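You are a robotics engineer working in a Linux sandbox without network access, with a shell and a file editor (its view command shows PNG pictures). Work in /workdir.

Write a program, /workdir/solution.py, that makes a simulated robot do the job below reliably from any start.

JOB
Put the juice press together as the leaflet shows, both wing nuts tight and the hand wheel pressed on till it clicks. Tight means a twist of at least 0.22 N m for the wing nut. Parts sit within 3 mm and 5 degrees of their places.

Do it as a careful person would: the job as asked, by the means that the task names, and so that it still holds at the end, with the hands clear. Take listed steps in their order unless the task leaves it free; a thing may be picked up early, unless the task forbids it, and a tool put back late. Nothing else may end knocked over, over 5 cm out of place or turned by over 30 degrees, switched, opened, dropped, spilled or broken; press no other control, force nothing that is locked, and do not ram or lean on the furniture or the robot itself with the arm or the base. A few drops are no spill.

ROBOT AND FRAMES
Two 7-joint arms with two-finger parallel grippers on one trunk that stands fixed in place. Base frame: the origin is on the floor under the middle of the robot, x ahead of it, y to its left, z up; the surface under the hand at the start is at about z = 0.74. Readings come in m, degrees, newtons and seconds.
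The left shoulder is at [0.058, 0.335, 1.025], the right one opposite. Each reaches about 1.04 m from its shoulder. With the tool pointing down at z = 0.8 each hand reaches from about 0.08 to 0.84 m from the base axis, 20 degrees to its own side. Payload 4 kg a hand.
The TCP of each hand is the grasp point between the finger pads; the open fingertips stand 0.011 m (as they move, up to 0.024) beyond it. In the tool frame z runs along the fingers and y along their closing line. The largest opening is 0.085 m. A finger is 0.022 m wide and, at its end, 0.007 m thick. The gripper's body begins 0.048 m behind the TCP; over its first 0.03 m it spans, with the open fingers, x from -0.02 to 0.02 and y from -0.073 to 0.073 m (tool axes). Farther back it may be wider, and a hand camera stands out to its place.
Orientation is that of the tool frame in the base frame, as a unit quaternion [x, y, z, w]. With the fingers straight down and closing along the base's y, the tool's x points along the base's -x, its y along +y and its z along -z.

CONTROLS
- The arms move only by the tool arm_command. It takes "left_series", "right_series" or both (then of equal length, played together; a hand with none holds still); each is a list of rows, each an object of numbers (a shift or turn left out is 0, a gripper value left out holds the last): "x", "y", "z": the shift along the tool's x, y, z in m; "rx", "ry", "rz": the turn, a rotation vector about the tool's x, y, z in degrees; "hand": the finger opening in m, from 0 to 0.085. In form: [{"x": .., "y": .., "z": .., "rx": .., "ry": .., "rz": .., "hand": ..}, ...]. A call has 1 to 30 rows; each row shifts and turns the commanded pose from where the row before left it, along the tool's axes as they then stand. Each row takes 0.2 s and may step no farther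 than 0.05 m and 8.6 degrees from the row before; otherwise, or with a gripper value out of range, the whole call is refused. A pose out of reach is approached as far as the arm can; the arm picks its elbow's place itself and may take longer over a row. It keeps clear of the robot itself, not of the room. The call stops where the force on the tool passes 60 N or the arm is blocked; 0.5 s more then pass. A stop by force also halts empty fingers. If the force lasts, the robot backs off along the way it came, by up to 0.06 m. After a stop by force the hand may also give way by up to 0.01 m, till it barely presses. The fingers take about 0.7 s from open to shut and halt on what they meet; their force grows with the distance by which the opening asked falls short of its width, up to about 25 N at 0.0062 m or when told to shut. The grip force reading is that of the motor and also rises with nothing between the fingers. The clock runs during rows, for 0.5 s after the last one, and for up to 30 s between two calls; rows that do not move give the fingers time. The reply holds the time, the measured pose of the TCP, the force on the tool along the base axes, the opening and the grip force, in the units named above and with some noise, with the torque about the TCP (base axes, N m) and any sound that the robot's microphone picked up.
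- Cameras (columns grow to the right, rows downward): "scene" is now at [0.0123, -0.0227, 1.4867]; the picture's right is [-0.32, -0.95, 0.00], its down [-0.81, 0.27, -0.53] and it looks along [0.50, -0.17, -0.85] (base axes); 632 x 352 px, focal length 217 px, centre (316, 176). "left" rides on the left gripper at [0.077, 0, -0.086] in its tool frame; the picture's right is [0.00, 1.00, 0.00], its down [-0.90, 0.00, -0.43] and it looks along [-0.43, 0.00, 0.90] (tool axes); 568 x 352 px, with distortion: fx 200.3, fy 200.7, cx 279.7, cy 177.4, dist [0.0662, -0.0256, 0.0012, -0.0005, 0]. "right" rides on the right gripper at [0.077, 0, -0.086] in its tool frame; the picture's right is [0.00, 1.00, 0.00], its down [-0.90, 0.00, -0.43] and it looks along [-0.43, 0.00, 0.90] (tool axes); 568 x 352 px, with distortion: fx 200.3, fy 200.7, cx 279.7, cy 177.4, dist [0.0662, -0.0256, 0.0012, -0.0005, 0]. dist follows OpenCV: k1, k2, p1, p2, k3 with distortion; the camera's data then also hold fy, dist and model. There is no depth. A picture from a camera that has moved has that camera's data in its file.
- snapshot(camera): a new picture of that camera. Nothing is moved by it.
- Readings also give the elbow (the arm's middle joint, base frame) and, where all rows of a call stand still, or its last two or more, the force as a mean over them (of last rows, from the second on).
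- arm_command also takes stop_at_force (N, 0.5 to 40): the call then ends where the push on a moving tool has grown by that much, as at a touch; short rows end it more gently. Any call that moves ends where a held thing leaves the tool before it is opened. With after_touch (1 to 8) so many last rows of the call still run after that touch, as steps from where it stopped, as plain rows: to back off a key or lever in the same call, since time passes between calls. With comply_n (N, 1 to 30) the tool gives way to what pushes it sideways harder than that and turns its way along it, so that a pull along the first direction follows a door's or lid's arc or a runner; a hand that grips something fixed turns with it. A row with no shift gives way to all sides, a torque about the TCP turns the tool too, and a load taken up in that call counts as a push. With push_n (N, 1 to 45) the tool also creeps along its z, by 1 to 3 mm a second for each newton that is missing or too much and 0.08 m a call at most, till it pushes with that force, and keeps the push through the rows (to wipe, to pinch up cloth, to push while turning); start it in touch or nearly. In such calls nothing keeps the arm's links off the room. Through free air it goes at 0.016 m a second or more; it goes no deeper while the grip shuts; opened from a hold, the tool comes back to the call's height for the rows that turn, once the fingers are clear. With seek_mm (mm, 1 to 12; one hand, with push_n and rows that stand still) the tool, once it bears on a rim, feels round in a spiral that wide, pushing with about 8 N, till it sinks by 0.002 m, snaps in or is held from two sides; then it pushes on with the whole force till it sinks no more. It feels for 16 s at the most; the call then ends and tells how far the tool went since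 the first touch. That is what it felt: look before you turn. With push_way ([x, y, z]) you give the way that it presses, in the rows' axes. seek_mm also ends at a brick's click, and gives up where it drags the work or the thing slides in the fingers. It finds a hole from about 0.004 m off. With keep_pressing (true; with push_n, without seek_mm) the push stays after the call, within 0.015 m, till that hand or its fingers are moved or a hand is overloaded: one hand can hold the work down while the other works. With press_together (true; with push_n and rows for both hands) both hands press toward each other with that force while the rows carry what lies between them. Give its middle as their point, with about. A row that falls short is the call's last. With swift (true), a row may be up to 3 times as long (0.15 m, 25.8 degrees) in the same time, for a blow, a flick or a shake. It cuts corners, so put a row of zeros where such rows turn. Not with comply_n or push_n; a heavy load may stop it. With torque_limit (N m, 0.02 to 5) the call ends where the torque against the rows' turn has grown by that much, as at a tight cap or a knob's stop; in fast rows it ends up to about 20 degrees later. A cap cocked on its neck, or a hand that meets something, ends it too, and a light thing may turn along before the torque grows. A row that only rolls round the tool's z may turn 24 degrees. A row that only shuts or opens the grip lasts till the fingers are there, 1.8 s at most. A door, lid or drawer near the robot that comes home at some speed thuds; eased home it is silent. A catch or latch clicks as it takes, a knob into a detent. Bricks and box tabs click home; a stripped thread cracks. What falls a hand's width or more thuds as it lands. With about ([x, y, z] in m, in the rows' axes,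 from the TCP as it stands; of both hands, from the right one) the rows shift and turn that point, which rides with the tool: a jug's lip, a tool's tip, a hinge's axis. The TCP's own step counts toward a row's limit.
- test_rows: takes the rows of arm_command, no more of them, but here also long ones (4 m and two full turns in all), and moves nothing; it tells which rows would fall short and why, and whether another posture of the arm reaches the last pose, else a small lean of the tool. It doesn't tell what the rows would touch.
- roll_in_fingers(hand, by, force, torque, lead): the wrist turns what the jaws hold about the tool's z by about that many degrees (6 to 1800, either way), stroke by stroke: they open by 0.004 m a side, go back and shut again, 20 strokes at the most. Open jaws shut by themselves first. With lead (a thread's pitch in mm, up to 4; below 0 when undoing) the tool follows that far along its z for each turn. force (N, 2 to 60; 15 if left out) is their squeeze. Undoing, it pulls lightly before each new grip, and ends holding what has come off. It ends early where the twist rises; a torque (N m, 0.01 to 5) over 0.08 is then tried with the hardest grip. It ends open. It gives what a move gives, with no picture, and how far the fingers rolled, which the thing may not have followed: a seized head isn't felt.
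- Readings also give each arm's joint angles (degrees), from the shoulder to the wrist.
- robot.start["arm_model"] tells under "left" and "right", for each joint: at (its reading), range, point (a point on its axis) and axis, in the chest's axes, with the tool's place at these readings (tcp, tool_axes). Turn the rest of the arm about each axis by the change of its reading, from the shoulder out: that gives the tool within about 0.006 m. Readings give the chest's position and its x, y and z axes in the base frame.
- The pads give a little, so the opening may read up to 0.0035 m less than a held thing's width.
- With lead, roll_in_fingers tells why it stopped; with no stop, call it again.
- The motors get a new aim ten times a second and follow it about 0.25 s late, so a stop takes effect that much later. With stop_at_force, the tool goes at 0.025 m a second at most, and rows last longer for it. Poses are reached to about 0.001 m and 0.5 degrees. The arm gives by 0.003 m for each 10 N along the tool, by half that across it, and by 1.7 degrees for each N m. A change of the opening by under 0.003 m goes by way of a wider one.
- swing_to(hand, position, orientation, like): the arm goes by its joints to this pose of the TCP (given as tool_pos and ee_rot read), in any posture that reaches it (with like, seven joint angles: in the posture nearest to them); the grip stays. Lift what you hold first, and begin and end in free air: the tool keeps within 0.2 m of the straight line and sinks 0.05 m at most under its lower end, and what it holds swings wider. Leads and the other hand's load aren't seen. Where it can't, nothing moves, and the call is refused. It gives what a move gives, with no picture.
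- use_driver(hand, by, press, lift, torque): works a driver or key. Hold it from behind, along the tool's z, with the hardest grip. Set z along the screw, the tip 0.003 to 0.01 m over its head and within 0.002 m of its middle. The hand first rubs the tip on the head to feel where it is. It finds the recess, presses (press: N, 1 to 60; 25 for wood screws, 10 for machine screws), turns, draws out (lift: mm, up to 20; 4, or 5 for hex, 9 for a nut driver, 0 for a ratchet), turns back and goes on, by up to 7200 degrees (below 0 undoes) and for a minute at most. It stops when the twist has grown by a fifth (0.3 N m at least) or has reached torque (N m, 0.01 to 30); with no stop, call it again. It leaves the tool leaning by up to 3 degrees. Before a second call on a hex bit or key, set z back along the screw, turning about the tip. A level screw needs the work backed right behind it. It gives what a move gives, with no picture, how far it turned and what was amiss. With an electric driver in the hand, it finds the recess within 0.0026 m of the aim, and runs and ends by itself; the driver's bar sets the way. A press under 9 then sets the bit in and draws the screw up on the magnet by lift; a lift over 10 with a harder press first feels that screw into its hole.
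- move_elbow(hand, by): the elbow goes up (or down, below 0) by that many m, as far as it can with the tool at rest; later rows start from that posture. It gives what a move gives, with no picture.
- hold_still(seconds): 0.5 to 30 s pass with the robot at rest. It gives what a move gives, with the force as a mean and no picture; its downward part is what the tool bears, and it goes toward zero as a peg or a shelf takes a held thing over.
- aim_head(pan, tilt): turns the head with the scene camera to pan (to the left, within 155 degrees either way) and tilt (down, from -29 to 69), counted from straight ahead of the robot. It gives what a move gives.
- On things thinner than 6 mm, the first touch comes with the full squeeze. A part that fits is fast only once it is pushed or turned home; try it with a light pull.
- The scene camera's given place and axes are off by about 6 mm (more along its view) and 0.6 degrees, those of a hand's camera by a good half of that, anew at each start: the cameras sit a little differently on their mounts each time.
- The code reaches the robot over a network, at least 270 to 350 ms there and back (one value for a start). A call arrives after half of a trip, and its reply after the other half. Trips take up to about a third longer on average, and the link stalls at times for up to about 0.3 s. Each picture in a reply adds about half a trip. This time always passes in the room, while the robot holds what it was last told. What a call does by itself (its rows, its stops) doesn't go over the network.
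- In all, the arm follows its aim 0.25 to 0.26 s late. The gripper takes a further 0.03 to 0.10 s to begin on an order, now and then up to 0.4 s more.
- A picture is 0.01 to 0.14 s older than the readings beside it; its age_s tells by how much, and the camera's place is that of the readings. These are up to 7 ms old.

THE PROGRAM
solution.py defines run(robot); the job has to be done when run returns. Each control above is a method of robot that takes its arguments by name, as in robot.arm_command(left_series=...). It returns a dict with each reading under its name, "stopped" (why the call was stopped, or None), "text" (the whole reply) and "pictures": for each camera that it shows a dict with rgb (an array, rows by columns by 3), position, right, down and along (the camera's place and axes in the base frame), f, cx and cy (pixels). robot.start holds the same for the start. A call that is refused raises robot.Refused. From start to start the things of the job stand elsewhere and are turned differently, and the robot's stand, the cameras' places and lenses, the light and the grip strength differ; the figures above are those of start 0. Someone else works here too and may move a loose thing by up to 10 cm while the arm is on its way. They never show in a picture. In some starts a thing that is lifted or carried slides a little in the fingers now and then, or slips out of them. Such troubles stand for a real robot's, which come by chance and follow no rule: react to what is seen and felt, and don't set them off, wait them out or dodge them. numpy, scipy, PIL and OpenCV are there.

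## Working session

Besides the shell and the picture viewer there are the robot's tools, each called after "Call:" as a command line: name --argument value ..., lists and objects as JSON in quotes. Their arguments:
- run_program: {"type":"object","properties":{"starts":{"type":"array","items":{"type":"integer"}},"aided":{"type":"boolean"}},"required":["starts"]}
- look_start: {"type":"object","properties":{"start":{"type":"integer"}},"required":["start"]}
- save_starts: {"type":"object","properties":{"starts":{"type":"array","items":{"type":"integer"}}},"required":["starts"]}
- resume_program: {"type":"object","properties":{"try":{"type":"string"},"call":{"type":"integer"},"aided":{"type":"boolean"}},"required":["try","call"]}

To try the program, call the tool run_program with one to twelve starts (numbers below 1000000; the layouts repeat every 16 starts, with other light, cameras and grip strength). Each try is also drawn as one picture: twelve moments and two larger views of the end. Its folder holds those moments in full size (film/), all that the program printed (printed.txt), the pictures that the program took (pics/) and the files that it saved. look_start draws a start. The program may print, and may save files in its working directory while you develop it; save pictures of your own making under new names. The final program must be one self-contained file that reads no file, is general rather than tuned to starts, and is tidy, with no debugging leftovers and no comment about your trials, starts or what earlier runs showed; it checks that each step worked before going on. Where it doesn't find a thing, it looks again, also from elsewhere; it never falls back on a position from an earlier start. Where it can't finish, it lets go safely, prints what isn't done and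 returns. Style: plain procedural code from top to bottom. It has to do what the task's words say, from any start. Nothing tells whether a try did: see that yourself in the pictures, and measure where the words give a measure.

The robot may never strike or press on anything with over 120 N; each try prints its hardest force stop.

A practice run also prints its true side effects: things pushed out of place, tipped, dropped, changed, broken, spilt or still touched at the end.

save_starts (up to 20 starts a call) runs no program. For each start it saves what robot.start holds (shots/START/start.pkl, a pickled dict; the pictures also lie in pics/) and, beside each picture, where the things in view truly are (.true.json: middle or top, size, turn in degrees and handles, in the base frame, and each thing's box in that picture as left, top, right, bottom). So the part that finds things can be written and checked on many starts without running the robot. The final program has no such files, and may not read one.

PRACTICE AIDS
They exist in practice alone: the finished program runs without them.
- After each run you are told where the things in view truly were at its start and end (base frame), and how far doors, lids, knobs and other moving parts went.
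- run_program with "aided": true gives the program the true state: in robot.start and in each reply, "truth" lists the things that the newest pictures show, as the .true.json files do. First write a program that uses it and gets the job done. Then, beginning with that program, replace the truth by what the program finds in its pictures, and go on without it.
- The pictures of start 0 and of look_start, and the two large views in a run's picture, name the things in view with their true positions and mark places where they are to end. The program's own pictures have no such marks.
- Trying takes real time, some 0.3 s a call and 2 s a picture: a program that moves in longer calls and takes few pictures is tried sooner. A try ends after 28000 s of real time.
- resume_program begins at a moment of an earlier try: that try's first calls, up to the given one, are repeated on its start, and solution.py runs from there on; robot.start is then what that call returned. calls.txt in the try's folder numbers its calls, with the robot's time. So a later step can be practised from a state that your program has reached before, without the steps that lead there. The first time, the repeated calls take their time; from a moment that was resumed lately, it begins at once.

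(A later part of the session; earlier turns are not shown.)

View /workdir/pics/a.png

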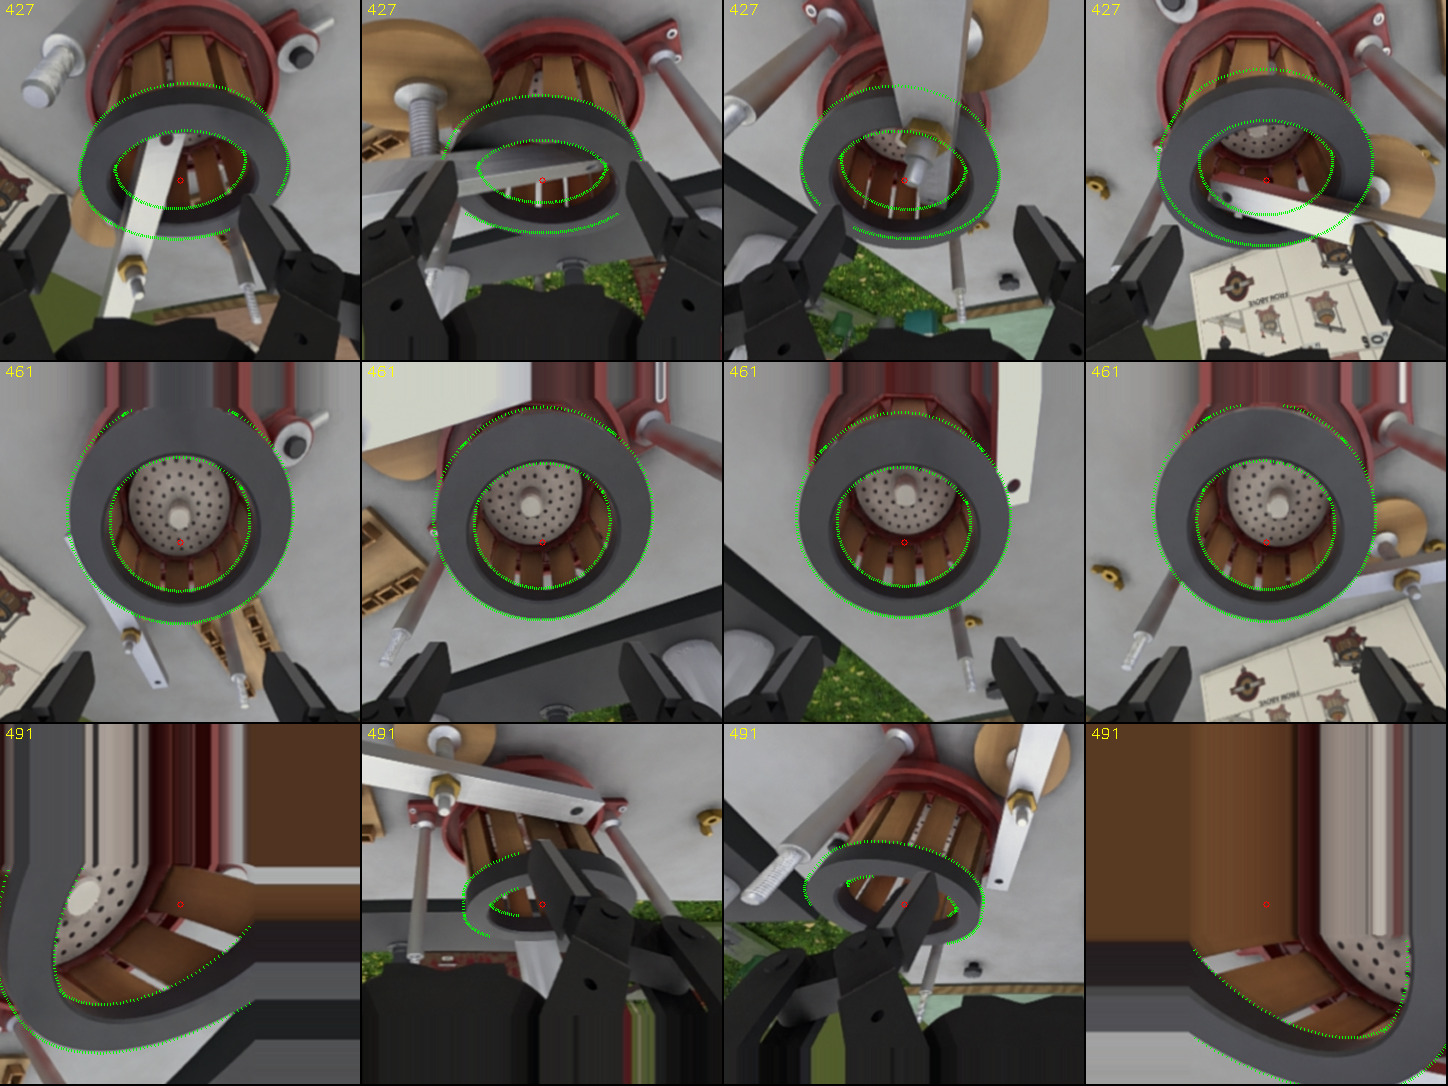

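```bash
cd /workdir; ls; wc -l src/*; cat src/10_head.py src/15_shapes.py src/20_pictures.py
```

```text
clean_020.py
data
dev
pics
runs
shots
solution.py
src
src_021
src_026
src_027
src_before_fallen
start0
  184 src/10_head.py
  138 src/15_shapes.py
  110 src/20_pictures.py
  338 src/30_find.py
  342 src/40_plan.py
  178 src/50_look.py
  329 src/60_work.py
 1619 total
"""Put the juice press together: drain plate, strainer, staves, hoop, head, wing nuts, hand wheel.

Lengths are in m and angles in degrees. A hand pose is (x, y, z, yaw, lean): the closing line of the
fingers stays level, and the tool leans about it.
"""
from itertools import chain, product
from types import SimpleNamespace as Record

import cv2
import numpy as np
from scipy.ndimage import gaussian_filter, map_coordinates, maximum_filter
from scipy.optimize import least_squares
from scipy.spatial.transform import Rotation

HANDS = ('right', 'left')
SHOULDER = {'left': np.array([0.058, 0.335, 1.025]), 'right': np.array([0.058, -0.335, 1.025])}
PARK = {'left': np.array([0.30, 0.50, 1.12, 210, 0]), 'right': np.array([0.30, -0.55, 1.12, 150, 0])}
STRETCHED = {'left': np.array([0.52, 0.65, 1.27, 214, -60]), 'right': np.array([0.50, -0.72, 1.27, 140, -60])}
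UPPER_ARM, FOREARM, WRIST = 0.4208, 0.3143, 0.309
CAMERA_PLACE = np.array([0.077, 0, -0.086])
ROW = ('x', 'y', 'z', 'rx', 'ry', 'rz')
OPEN = 0.085
TABLE = 0.74
UP = np.array([0.0, 0.0, 1.0])

now = Record()


class Trouble(Exception):
    """A step cannot be finished."""


class Lost(Exception):
    """The part has left the fingers, has turned in them or cannot be carried on."""


# ---------------------------------------------------------------- geometry

def wrap(angle, period=360):
    return (angle + period / 2) % period - period / 2


def direction(angle):
    return np.stack([np.cos(np.radians(angle)), np.sin(np.radians(angle))], -1)


def bearing(vector):
    return np.degrees(np.arctan2(vector[..., 1], vector[..., 0]))


def placed(points, place):
    """Points of a thing's own frame, for the thing standing at (x, y, yaw)."""
    points = np.array(points, float)
    c, s = direction(place[2])
    points[..., :2] = points[..., :2] @ [[c, s], [-s, c]] + place[:2]
    return points


def axes(pose):
    """The tool's axes, as columns."""
    pose = np.asarray(pose, float)
    (c, s), (cl, sl) = np.moveaxis(direction(pose[..., 3]), -1, 0), np.moveaxis(direction(pose[..., 4]), -1, 0)
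    return np.stack([np.stack(row, -1) for row in ((-c * cl, -s, c * sl), (-s * cl, c, s * sl), (-sl, 0 * c, -cl))], -2)


def shoulder_to_wrist(hand, pose):
    return pose[..., :3] - WRIST * axes(pose)[..., 2] - SHOULDER[hand]


def unwound(hand, pose):
    """The same pose, with the yaw counted so that it lies within the wrist's range of roll."""
    pose = np.array(pose, float)
    natural = bearing(shoulder_to_wrist(hand, pose)) + 180
    pose[..., 3] = natural + wrap(pose[..., 3] - natural)
    return pose


def posture(hand, poses):
    """Joint angles with the elbow up, and how much the arm has to spare there: in reach, and to the other arm at rest."""
    poses = np.atleast_2d(poses)
    wrist = shoulder_to_wrist(hand, poses)
    span = np.linalg.norm(wrist, axis=1)
    j4 = np.arccos(np.clip((span ** 2 - UPPER_ARM ** 2 - FOREARM ** 2) / (2 * UPPER_ARM * FOREARM), -1, 1))
    j2 = np.arccos(wrist[:, 2] / span) - np.arctan2(FOREARM * np.sin(j4), UPPER_ARM + FOREARM * np.cos(j4))
    j1, j2, j4 = bearing(wrist), np.degrees(j2), np.degrees(j4)
    forearm = Rotation.from_euler('ZY', np.c_[j1, j2 + j4], degrees=True)
    j5, j6, j7 = (forearm.inv() * Rotation.from_matrix(axes(poses))).as_euler('ZYZ', degrees=True).T
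    j7 = wrap(j7 + 180)
    side = 1 if hand == 'right' else -1
    joints = np.c_[side * j1, j2, 0 * j1, j4, -side * j5, j6, -side * j7]
    angles_spare = np.min([142 - j4, 115 - j6, j6 - 8, 160 - abs(j7), 162 - abs(poses[:, 3] - j1 - 180)], axis=0)
    other = HANDS[hand == 'right']
    apart = [np.linalg.norm((wrist + SHOULDER[hand] - point[:3])[:, :2], axis=1) - 0.23 for point in (SHOULDER[other], PARK[other])]
    return joints, np.min([UPPER_ARM + FOREARM - 0.008 - span, 0.003 * angles_spare, *apart], axis=0)


def spare_reach(hand, poses):
    return posture(hand, poses)[1]


# ---------------------------------------------------------------- moving the arms

def measured(hand):
    position = np.add(now.reply[hand + '_tool_pos'], [*now.mount[hand][6:], 0])
    return position, Rotation.from_quat(now.reply[hand + '_ee_rot']).as_matrix()


def pose_of(hand):
    position, frame = measured(hand)
    return unwound(hand, np.r_[position, bearing(frame[:, 1]) - 90, np.degrees(np.arctan2(-frame[2, 0], -frame[2, 2]))])


def width(hand):
    return now.reply[hand + '_gripper_width']


def play(hand, rows, **options):
    """Send rows to one arm; tells why it stopped early, if it did. Rows count from the commanded pose, which no
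    reading gives: it is reckoned from the rows and drawn towards the measured pose."""
    rows = [{key: float(value) for key, value in row.items()} for row in rows]
    now.reply = now.robot.arm_command(**{hand + '_series': rows}, **options)
    position, frame = now.aim[hand]
    for row in rows:
        step = [row.get(key, 0) for key in ROW]
        position, frame = position + frame @ step[:3], frame @ Rotation.from_rotvec(step[3:], degrees=True).as_matrix()
    reached, reached_frame = measured(hand)
    lag, twist = reached - position, Rotation.from_matrix(frame.T @ reached_frame).as_rotvec()
    if now.reply['stopped'] or 'push_n' in options or np.linalg.norm(lag) > 0.01:
        now.aim[hand], now.doubt[hand] = (reached, reached_frame), 0.8
    elif any(key in ROW for row in rows for key in row):
        doubt = now.doubt[hand]
        now.aim[hand] = position + doubt * lag, frame @ Rotation.from_rotvec(doubt * twist).as_matrix()
        now.doubt[hand] = max(doubt / (1 + doubt), 0.2)
    return now.reply['stopped']


def set_fingers(hand, opening):
    play(hand, [{'hand': opening}])


def shift(hand, step, **options):
    """Move straight by a step given in base axes."""
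    count = int(np.linalg.norm(step) / 0.045) + 1
    return play(hand, [dict(zip(ROW, now.aim[hand][1].T @ step / count))] * count, **options)


def follow(hand, path, opening=None, **options):
    """Move through the poses of a path, a row each; tells whether the hand got to its end.
    The fingers open wider only once they are up."""
    path = np.array(path)
    position, frame = now.aim[hand]
    rows = []
    for pose, next_frame in zip(path, axes(path)):
        step = np.r_[frame.T @ (pose[:3] - position), Rotation.from_matrix(frame.T @ next_frame).as_rotvec(degrees=True)]
        parts = int(max(np.linalg.norm(step[:3]) / 0.0495, np.linalg.norm(step[3:]) / 8.5)) + 1
        rows += [dict(zip(ROW, step / parts)) for _ in range(parts)]
        position, frame = pose[:3], next_frame
    if opening is not None:
        summit = np.argmax(path[:, 2] > path[:, 2].max() - 0.005)
        rows[summit if opening > width(hand) else 0]['hand'] = opening
    for first in range(0, len(rows), 30):
        if play(hand, rows[first:first + 30], **options):
            return False
    return np.linalg.norm(measured(hand)[0] - position) < 0.02


def line(start, goal, step=0.035):
    """Poses from after the start to the goal, near enough to each other to be rows."""
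    change = goal - start
    count = int(max(np.linalg.norm(change[:3]) / step, np.linalg.norm(change[3:]) / 7.5)) + 1
    return start + change * np.arange(1, count + 1)[:, None] / count


def swing(hand, pose):
    """Go by the joints into the elbow-up posture at this pose; tells whether the arm found a way there."""
    try:
        now.reply = now.robot.swing_to(hand=hand, position=pose[:3].tolist(), like=posture(hand, pose)[0][0].tolist(),
                                       orientation=Rotation.from_matrix(axes(pose)).as_quat().tolist())
    except now.robot.Refused:
        return False
    finally:
        now.aim[hand], now.doubt[hand] = measured(hand), 0.5
    return True


# ---------------------------------------------------------------- the things
# A thing's place is (x, y, yaw, height of its underside, tip about its x, tip about its y). It is made of
# solids, each a rounded box: (x, y, half length, half width, radius, foot, top). A radius below 0 makes a hole.
# The "patch" solids show the thing's colour at its "level"; they and the "marks" have outlines that
# can be fitted; "others" hide these; the "bulk" is what stands in the hand's way. Turned by its
# "period" a thing looks the same; 0 means round.

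def disc(radius, foot, top, x=0.0, y=0.0):
    return x, y, 0, 0, radius, foot, top


def box(half_x, half_y, foot, top, x=0.0, y=0.0):
    return x, y, half_x, half_y, 0, foot, top


def shape_of(colour, level, patch, marks=(), others=(), bulk=None, period=0, tint=None):
    return Record(colour=colour, level=level, patch=patch, seen=[*patch, *marks], others=list(others), period=period,
                  bulk=bulk or [solid for solid in (*patch, *marks, *others) if solid[4] >= 0], tint=tint or colour)


POST, SOCKET, POCKET, RIM, BOARD_TOP = 0.112, 0.1067, 0.062, 0.092, 0.012
SLOTS = [(0.04 * column - 0.1, 0.07 * row - 0.035) for row in range(2) for column in range(6)]
BOARD = box(0.1243, 0.0546, 0, 0.0106)
SLOT_WALLS = [box(0.116, 0.009, 0.012, 0.026, 0, y) for y in (-0.035, 0.035)]
FEET = [box(0.0217, 0.1343, 0, 0.011), box(0.036, 0.0193, 0, 0.016, -0.086), disc(0.017, 0.012, 0.0378, -SOCKET)]
POSTS = [box(0.015, 0.005, 0.012, 0.024, -0.135)] + [
    solid for y in (-POST, POST) for solid in (disc(0.012, 0.012, 0.034, 0, y), disc(0.008, 0.034, 0.196, 0, y))]
SHAPES = {
    'base': shape_of('red', 0.03, [disc(RIM, 0.0205, 0.0387), *FEET], others=[disc(0.072, 0.02, 0.042), *POSTS], period=360,
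                     bulk=[disc(RIM, 0.0205, 0.028), *FEET, *POSTS,
                           *(disc(0.02, 0.0205, 0.041, *0.072 * direction(angle)) for angle in range(0, 360, 15))]),
    'rack': shape_of('yellow', 0.010, [BOARD], others=SLOT_WALLS, period=180),
    'leaflet': shape_of('white', 0.008, [box(0.012, 0.21, 0, 0.04, 0.012)], period=360, others=[
        box(0.075 - 0.0125 * k, 0.22, 0, 0.043 * (k + 1), 0.085 + 0.0125 * k) for k in range(6)]),
    'drain plate': shape_of('cream', 0.004, [disc(0.0503, 0, 0.0044)], others=[disc(0.011, 0.004, 0.030)]),
    'strainer': shape_of('dark', 0.027, [disc(0.0068, 0.0194, 0.0307)],
                         bulk=[disc(0.011, 0, 0.016), disc(0.015, 0.016, 0.018), disc(0.007, 0.018, 0.034)]),
    'fallen strainer': shape_of('dark', 0.02, [disc(0.0068, 0.019, 0.033)], [disc(0.0108, 0, 0.016), disc(0.0148, 0.016, 0.019)],
                                tint='any'),
    'stave': shape_of('oak', 0.095, [box(0.0118, 0.0048, 0.002, 0.098)], period=180, bulk=[box(0.012, 0.005, 0, 0.1)]),
    'hoop': shape_of('dark', 0.012, [disc(0.0735, -0.001, 0.0157), disc(-0.0516, -0.001, 0.0135)]),
    'press head': shape_of('yellow', 0.010, [disc(0.049, 0, 0.0124)], period=180, tint='any', marks=[
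        box(0.1275, 0.0127, 0.0685, 0.086), disc(-0.0047, 0.086, 0.086, POST), disc(-0.0047, 0.086, 0.086, -POST)],
        others=[disc(0.012, 0.012, 0.116)]),
    'wing nut': shape_of('brass', 0.010, [disc(0.0092, 0, 0.0103), disc(-0.0038, 0.0103, 0.0103)], period=180, marks=[
        box(0.0036, 0.002, 0.0074, 0.0186, x) for x in (-0.0156, 0.0156)], others=[box(0.013, 0.002, 0.004, 0.013)],
        bulk=[disc(0.0092, 0, 0.0103), box(0.021, 0.002, 0.008, 0.019)]),
    'hand wheel': shape_of('dark', 0.020, [disc(0.0243, 0.0136, 0.0243)], period=60, marks=[disc(0.015, 0, 0.014)] + [
        disc(0.0105, 0.0136, 0.0243, *0.0155 * direction(angle)) for angle in range(0, 360, 60)],
        bulk=[disc(0.015, 0, 0.014), disc(0.026, 0.014, 0.026)]),
}
LYING = {'stave': [(90, 0), (0, 90)], 'strainer': [(0, 76)], 'wing nut': [(90, 0), (128, 0), (0, 50)],
         'hand wheel': [(0, 52), (0, 90), (0, 180)], 'hoop': [(0, 20), (0, 45)], 'drain plate': [(0, 15)], 'press head': [(80, 0), (112, 0), (0, 41)]}
WOODEN = ('oak', 'yellow', 'brass')
TINTS = {'red': [(1, -2, 1)], 'yellow': [(0, 1, -1)], 'brass': [(0, 1, -1)], 'dark': [(-0.6, -0.4, 0)], 'cream': [(0.6, 0.4, 0)],
         'oak': [(0, 1, -1), (0.6, 0, -0.6)], 'any': [(0.3, 0.4, 0.3), (-0.3, -0.4, -0.3), (0, 1, -1)]}


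def rack_with(slots):
    """The rack's shape with staves in these slots."""
    return shape_of('yellow', 0.010, [BOARD], [box(0.0114, 0.0045, 0.012, 0.1086, x, y) for x, y in slots], SLOT_WALLS)


def outline(solid):
    """Corners of a solid, counterclockwise; those of a hole clockwise."""
    x, y, half_x, half_y, radius = solid[:5]
    if radius:
        return abs(radius) * direction(np.sign(radius) * np.arange(0, 360, 7.5)) + [x, y]
    return np.array([[1, 1], [-1, 1], [-1, -1], [1, -1]]) * [half_x, half_y] + [x, y]


def corners_of(solid):
    return np.vstack([np.insert(outline(solid), 2, z, 1) for z in solid[5:]])


def top_of(kind):
    return max(solid[6] for solid in SHAPES[kind].bulk)


def standing(point, yaw, z):
    return np.array([*point[:2], yaw, z, 0, 0], float)


def attitude(place):
    """A thing's own axes, as columns."""
    return cv2.Rodrigues(np.radians(place[2]) * UP)[0] @ cv2.Rodrigues(np.radians([*place[4:], 0]))[0]


def in_room(points, place):
    return points @ attitude(place).T + place[[0, 1, 3]]


def hull_of(kind, place):
    """Points all over a thing."""
    return in_room(np.vstack([np.insert(resampled(outline(solid), 0.012), 2, z, 1) for solid in SHAPES[kind].bulk
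                              for z in np.linspace(*solid[5:], int((solid[6] - solid[5]) / 0.03) + 2)]), place)


def middle_of(kind, place):
    return in_room(top_of(kind) / 2 * UP, place)


def tip_of(place):
    return abs(wrap(np.hypot(*place[4:])))


def tipped(kind, spot, yaw, tip):
    """The place of a thing that is tipped, turned and laid with its patch over a spot."""
    place = np.array([0, 0, yaw, 0, *tip], float)
    place[:2] = spot[:2] - in_room(np.mean(SHAPES[kind].patch[0][5:]) * UP, place)[:2]
    place[3] = spot[3] - in_room(np.vstack([corners_of(solid) for solid in SHAPES[kind].bulk]), place)[:, 2].min()
    return place


def pillars(things):
    """The solids of things as rows of (x, y, cos, sin, half length, half width, radius, top)."""
    rows = []
    for thing in things:
        if tip_of(thing.place):
            rows += [(x, y, 1, 0, 0, 0, 0.004, z + 0.003) for x, y, z in hull_of(thing.kind, thing.place)]
        else:
            rows += [(*placed(solid[:2], thing.place), *direction(thing.place[2]), *solid[2:5], solid[6] + thing.place[3])
                     for solid in SHAPES[thing.kind].bulk]
    return np.array(rows).reshape(-1, 8)


def beside(points, rows):
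    """Level distance from each point to each pillar."""
    x, y = points[..., 0, None] - rows[:, 0], points[..., 1, None] - rows[:, 1]
    along, across = abs(x * rows[:, 2] + y * rows[:, 3]) - rows[:, 4], abs(y * rows[:, 2] - x * rows[:, 3]) - rows[:, 5]
    return np.hypot(np.maximum(along, 0), np.maximum(across, 0)) + np.minimum(np.maximum(along, across), 0) - rows[:, 6]



def room_round(points, rows):
    """About how far each point is from the nearest pillar."""
    return np.maximum(beside(points, rows), points[..., 2, None] - rows[:, 7]).min(-1)

# ---------------------------------------------------------------- pictures

def lens(picture, x, y):
    k1, k2, p1, p2, k3 = picture.distortion
    r2 = np.minimum(x * x + y * y, 3.2)
    gain = 1 + r2 * (k1 + r2 * (k2 + r2 * k3))
    return (picture.fx * (x * gain + 2 * p1 * x * y + p2 * (r2 + 2 * x * x)) + picture.cx,
            picture.fy * (y * gain + 2 * p2 * x * y + p1 * (r2 + 2 * y * y)) + picture.cy)


def camera_of(picture, mount=None):
    """Place and axes of the camera, corrected for its shift and turn on the mount and for the arm's offset."""
    mount = now.mount[picture.hand] if mount is None else mount
    return (picture.position + picture.frame @ mount[:3] + [*mount[6:], 0],
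            picture.frame @ Rotation.from_rotvec(mount[3:6], degrees=True).as_matrix())


def project(picture, points, mount=None):
    """Pixels of points, and whether each lies in the picture, clear of the fingers."""
    position, frame = camera_of(picture, mount)
    x, y, depth = np.moveaxis((points - position) @ frame, -1, 0)
    x, y = x / np.maximum(depth, 0.01), y / np.maximum(depth, 0.01)
    u, v = lens(picture, x, y)
    rows, columns = picture.rgb.shape[:2]
    hidden = (y > 0.52) | (y > 0.13) & (abs(x) > 3.65 * picture.opening) & (y > 0.5 * abs(x) - 0.16)
    return np.stack([u, v], -1), (depth > 0.01) & (u > 3) & (v > 3) & (u < columns - 4) & (v < rows - 4) & ~hidden


def ground(centre, reach, cell, z):
    """A level grid of points."""
    x, y = (np.arange(-r, r + cell / 2, cell) + c for c, r in zip(centre, np.broadcast_to(reach, 2)))
    return np.stack(np.meshgrid(x, y, [z], indexing='ij'), -1)[:, :, 0]


def from_above(picture, grid):
    """The picture's colours at the points of a grid, and where it shows them."""
    pixels, shown = project(picture, grid)
    return cv2.remap(picture.rgb, pixels.astype(np.float32), None, cv2.INTER_LINEAR), shown


def prepared(hand, data, opening):
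    """A camera's picture with its colours scaled so that the grey table reads 1."""
    picture = Record(hand=hand, rgb=data['rgb'].astype(np.float32), position=np.array(data['position']),
                     frame=np.c_[data['right'], data['down'], data['along']], cx=data['cx'], cy=data['cy'],
                     fx=data['f'], fy=data.get('fy', data['f']), distortion=data.get('dist', np.zeros(5)),
                     opening=opening, tinted={})
    picture.heights, picture.alike = np.zeros((2, *picture.rgb.shape[:2]), np.float32)
    if hand not in now.grey:
        colours, shown = from_above(picture, ground((0.6, -0.15), (0.25, 0.45), 0.004, TABLE))
        now.grey[hand] = np.median(colours[shown], axis=0)
    colours, shown = from_above(picture, ground(picture.position, 0.9 * (picture.position[2] - TABLE), 0.004, TABLE))
    tint = colours / now.grey[hand]
    colours = colours[shown & (tint.max(-1) < 1.25 * tint.min(-1))]
    if len(colours) > 100:
        brightness = colours.mean(1)
        now.grey[hand] = np.median(colours[brightness > 0.6 * np.percentile(brightness, 90)], axis=0)
    picture.rgb /= now.grey[hand]
    return picture


def at(image, pixels):
    """An image's values at pixels."""
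    columns, rows = np.moveaxis(np.clip(pixels.round(), 0, np.subtract(image.shape[1::-1], 1)).astype(int), -1, 0)
    return image[rows, columns]


def visible(picture, points):
    """Like project, but points behind the things that are marked in the picture don't show."""
    pixels, shown = project(picture, points)
    return pixels, shown & (at(picture.heights, pixels) < points[..., 2] + 0.005)


def mark(pictures, known, kind):
    """Note at each pixel the height of the known thing that shows there, and whether its colour may be like that of
    this kind of thing. So may that of the leaflet, and of all beyond the table."""
    colour = SHAPES[kind].colour
    alike = ('white', *(WOODEN if colour in WOODEN else [colour]))
    border = np.insert(resampled(now.table, 0.03), 2, TABLE, 1)
    layers = [(TABLE, False, np.linspace(border, border.mean(0), 15).reshape(-1, 3))]
    for thing in known:
        for solid in SHAPES[thing.kind].bulk:
            levels = np.linspace(*solid[5:], int((solid[6] - solid[5]) / 0.012) + 2)
            loop = np.vstack([outline(solid), resampled(outline(solid), 0.02)])
            for pair in zip(levels, levels[1:]):
                points = in_room(np.vstack([np.insert(loop, 2, z, 1) for z in pair]), thing.place)
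                layers.append((points[:, 2].mean(), SHAPES[thing.kind].colour in alike, points))
    for picture in pictures:
        heights, like = (np.full(picture.rgb.shape[:2], value, np.float32) for value in (0, 1))
        for height, is_alike, points in sorted(layers, key=lambda layer: layer[0]):
            pixels = project(picture, points)[0]
            pixels = pixels[abs(pixels).max(1) < 1500].round().astype(np.int32)
            for image, value in ((heights, height), (like, is_alike)) if len(pixels) else ():
                cv2.fillConvexPoly(image, cv2.convexHull(pixels), float(value))
        picture.heights, picture.alike = heights, cv2.dilate(like, np.ones((5, 5)))


def look(hand):
    return prepared(hand, now.robot.snapshot(camera=hand)['pictures'][hand], width(hand))



def dazzled(hand, kind):
    """Whether this hand's camera is so bright that a pale thing is lost in it, while the other's is darker."""
    darkest = min(grey.mean() for grey in now.grey.values())
    return SHAPES[kind].colour in ('cream', 'white') and now.grey[hand].mean() > max(215, darkest + 15)


def usable(pictures, kind):
    return [picture for picture in pictures if not dazzled(picture.hand, kind)] or pictures
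```

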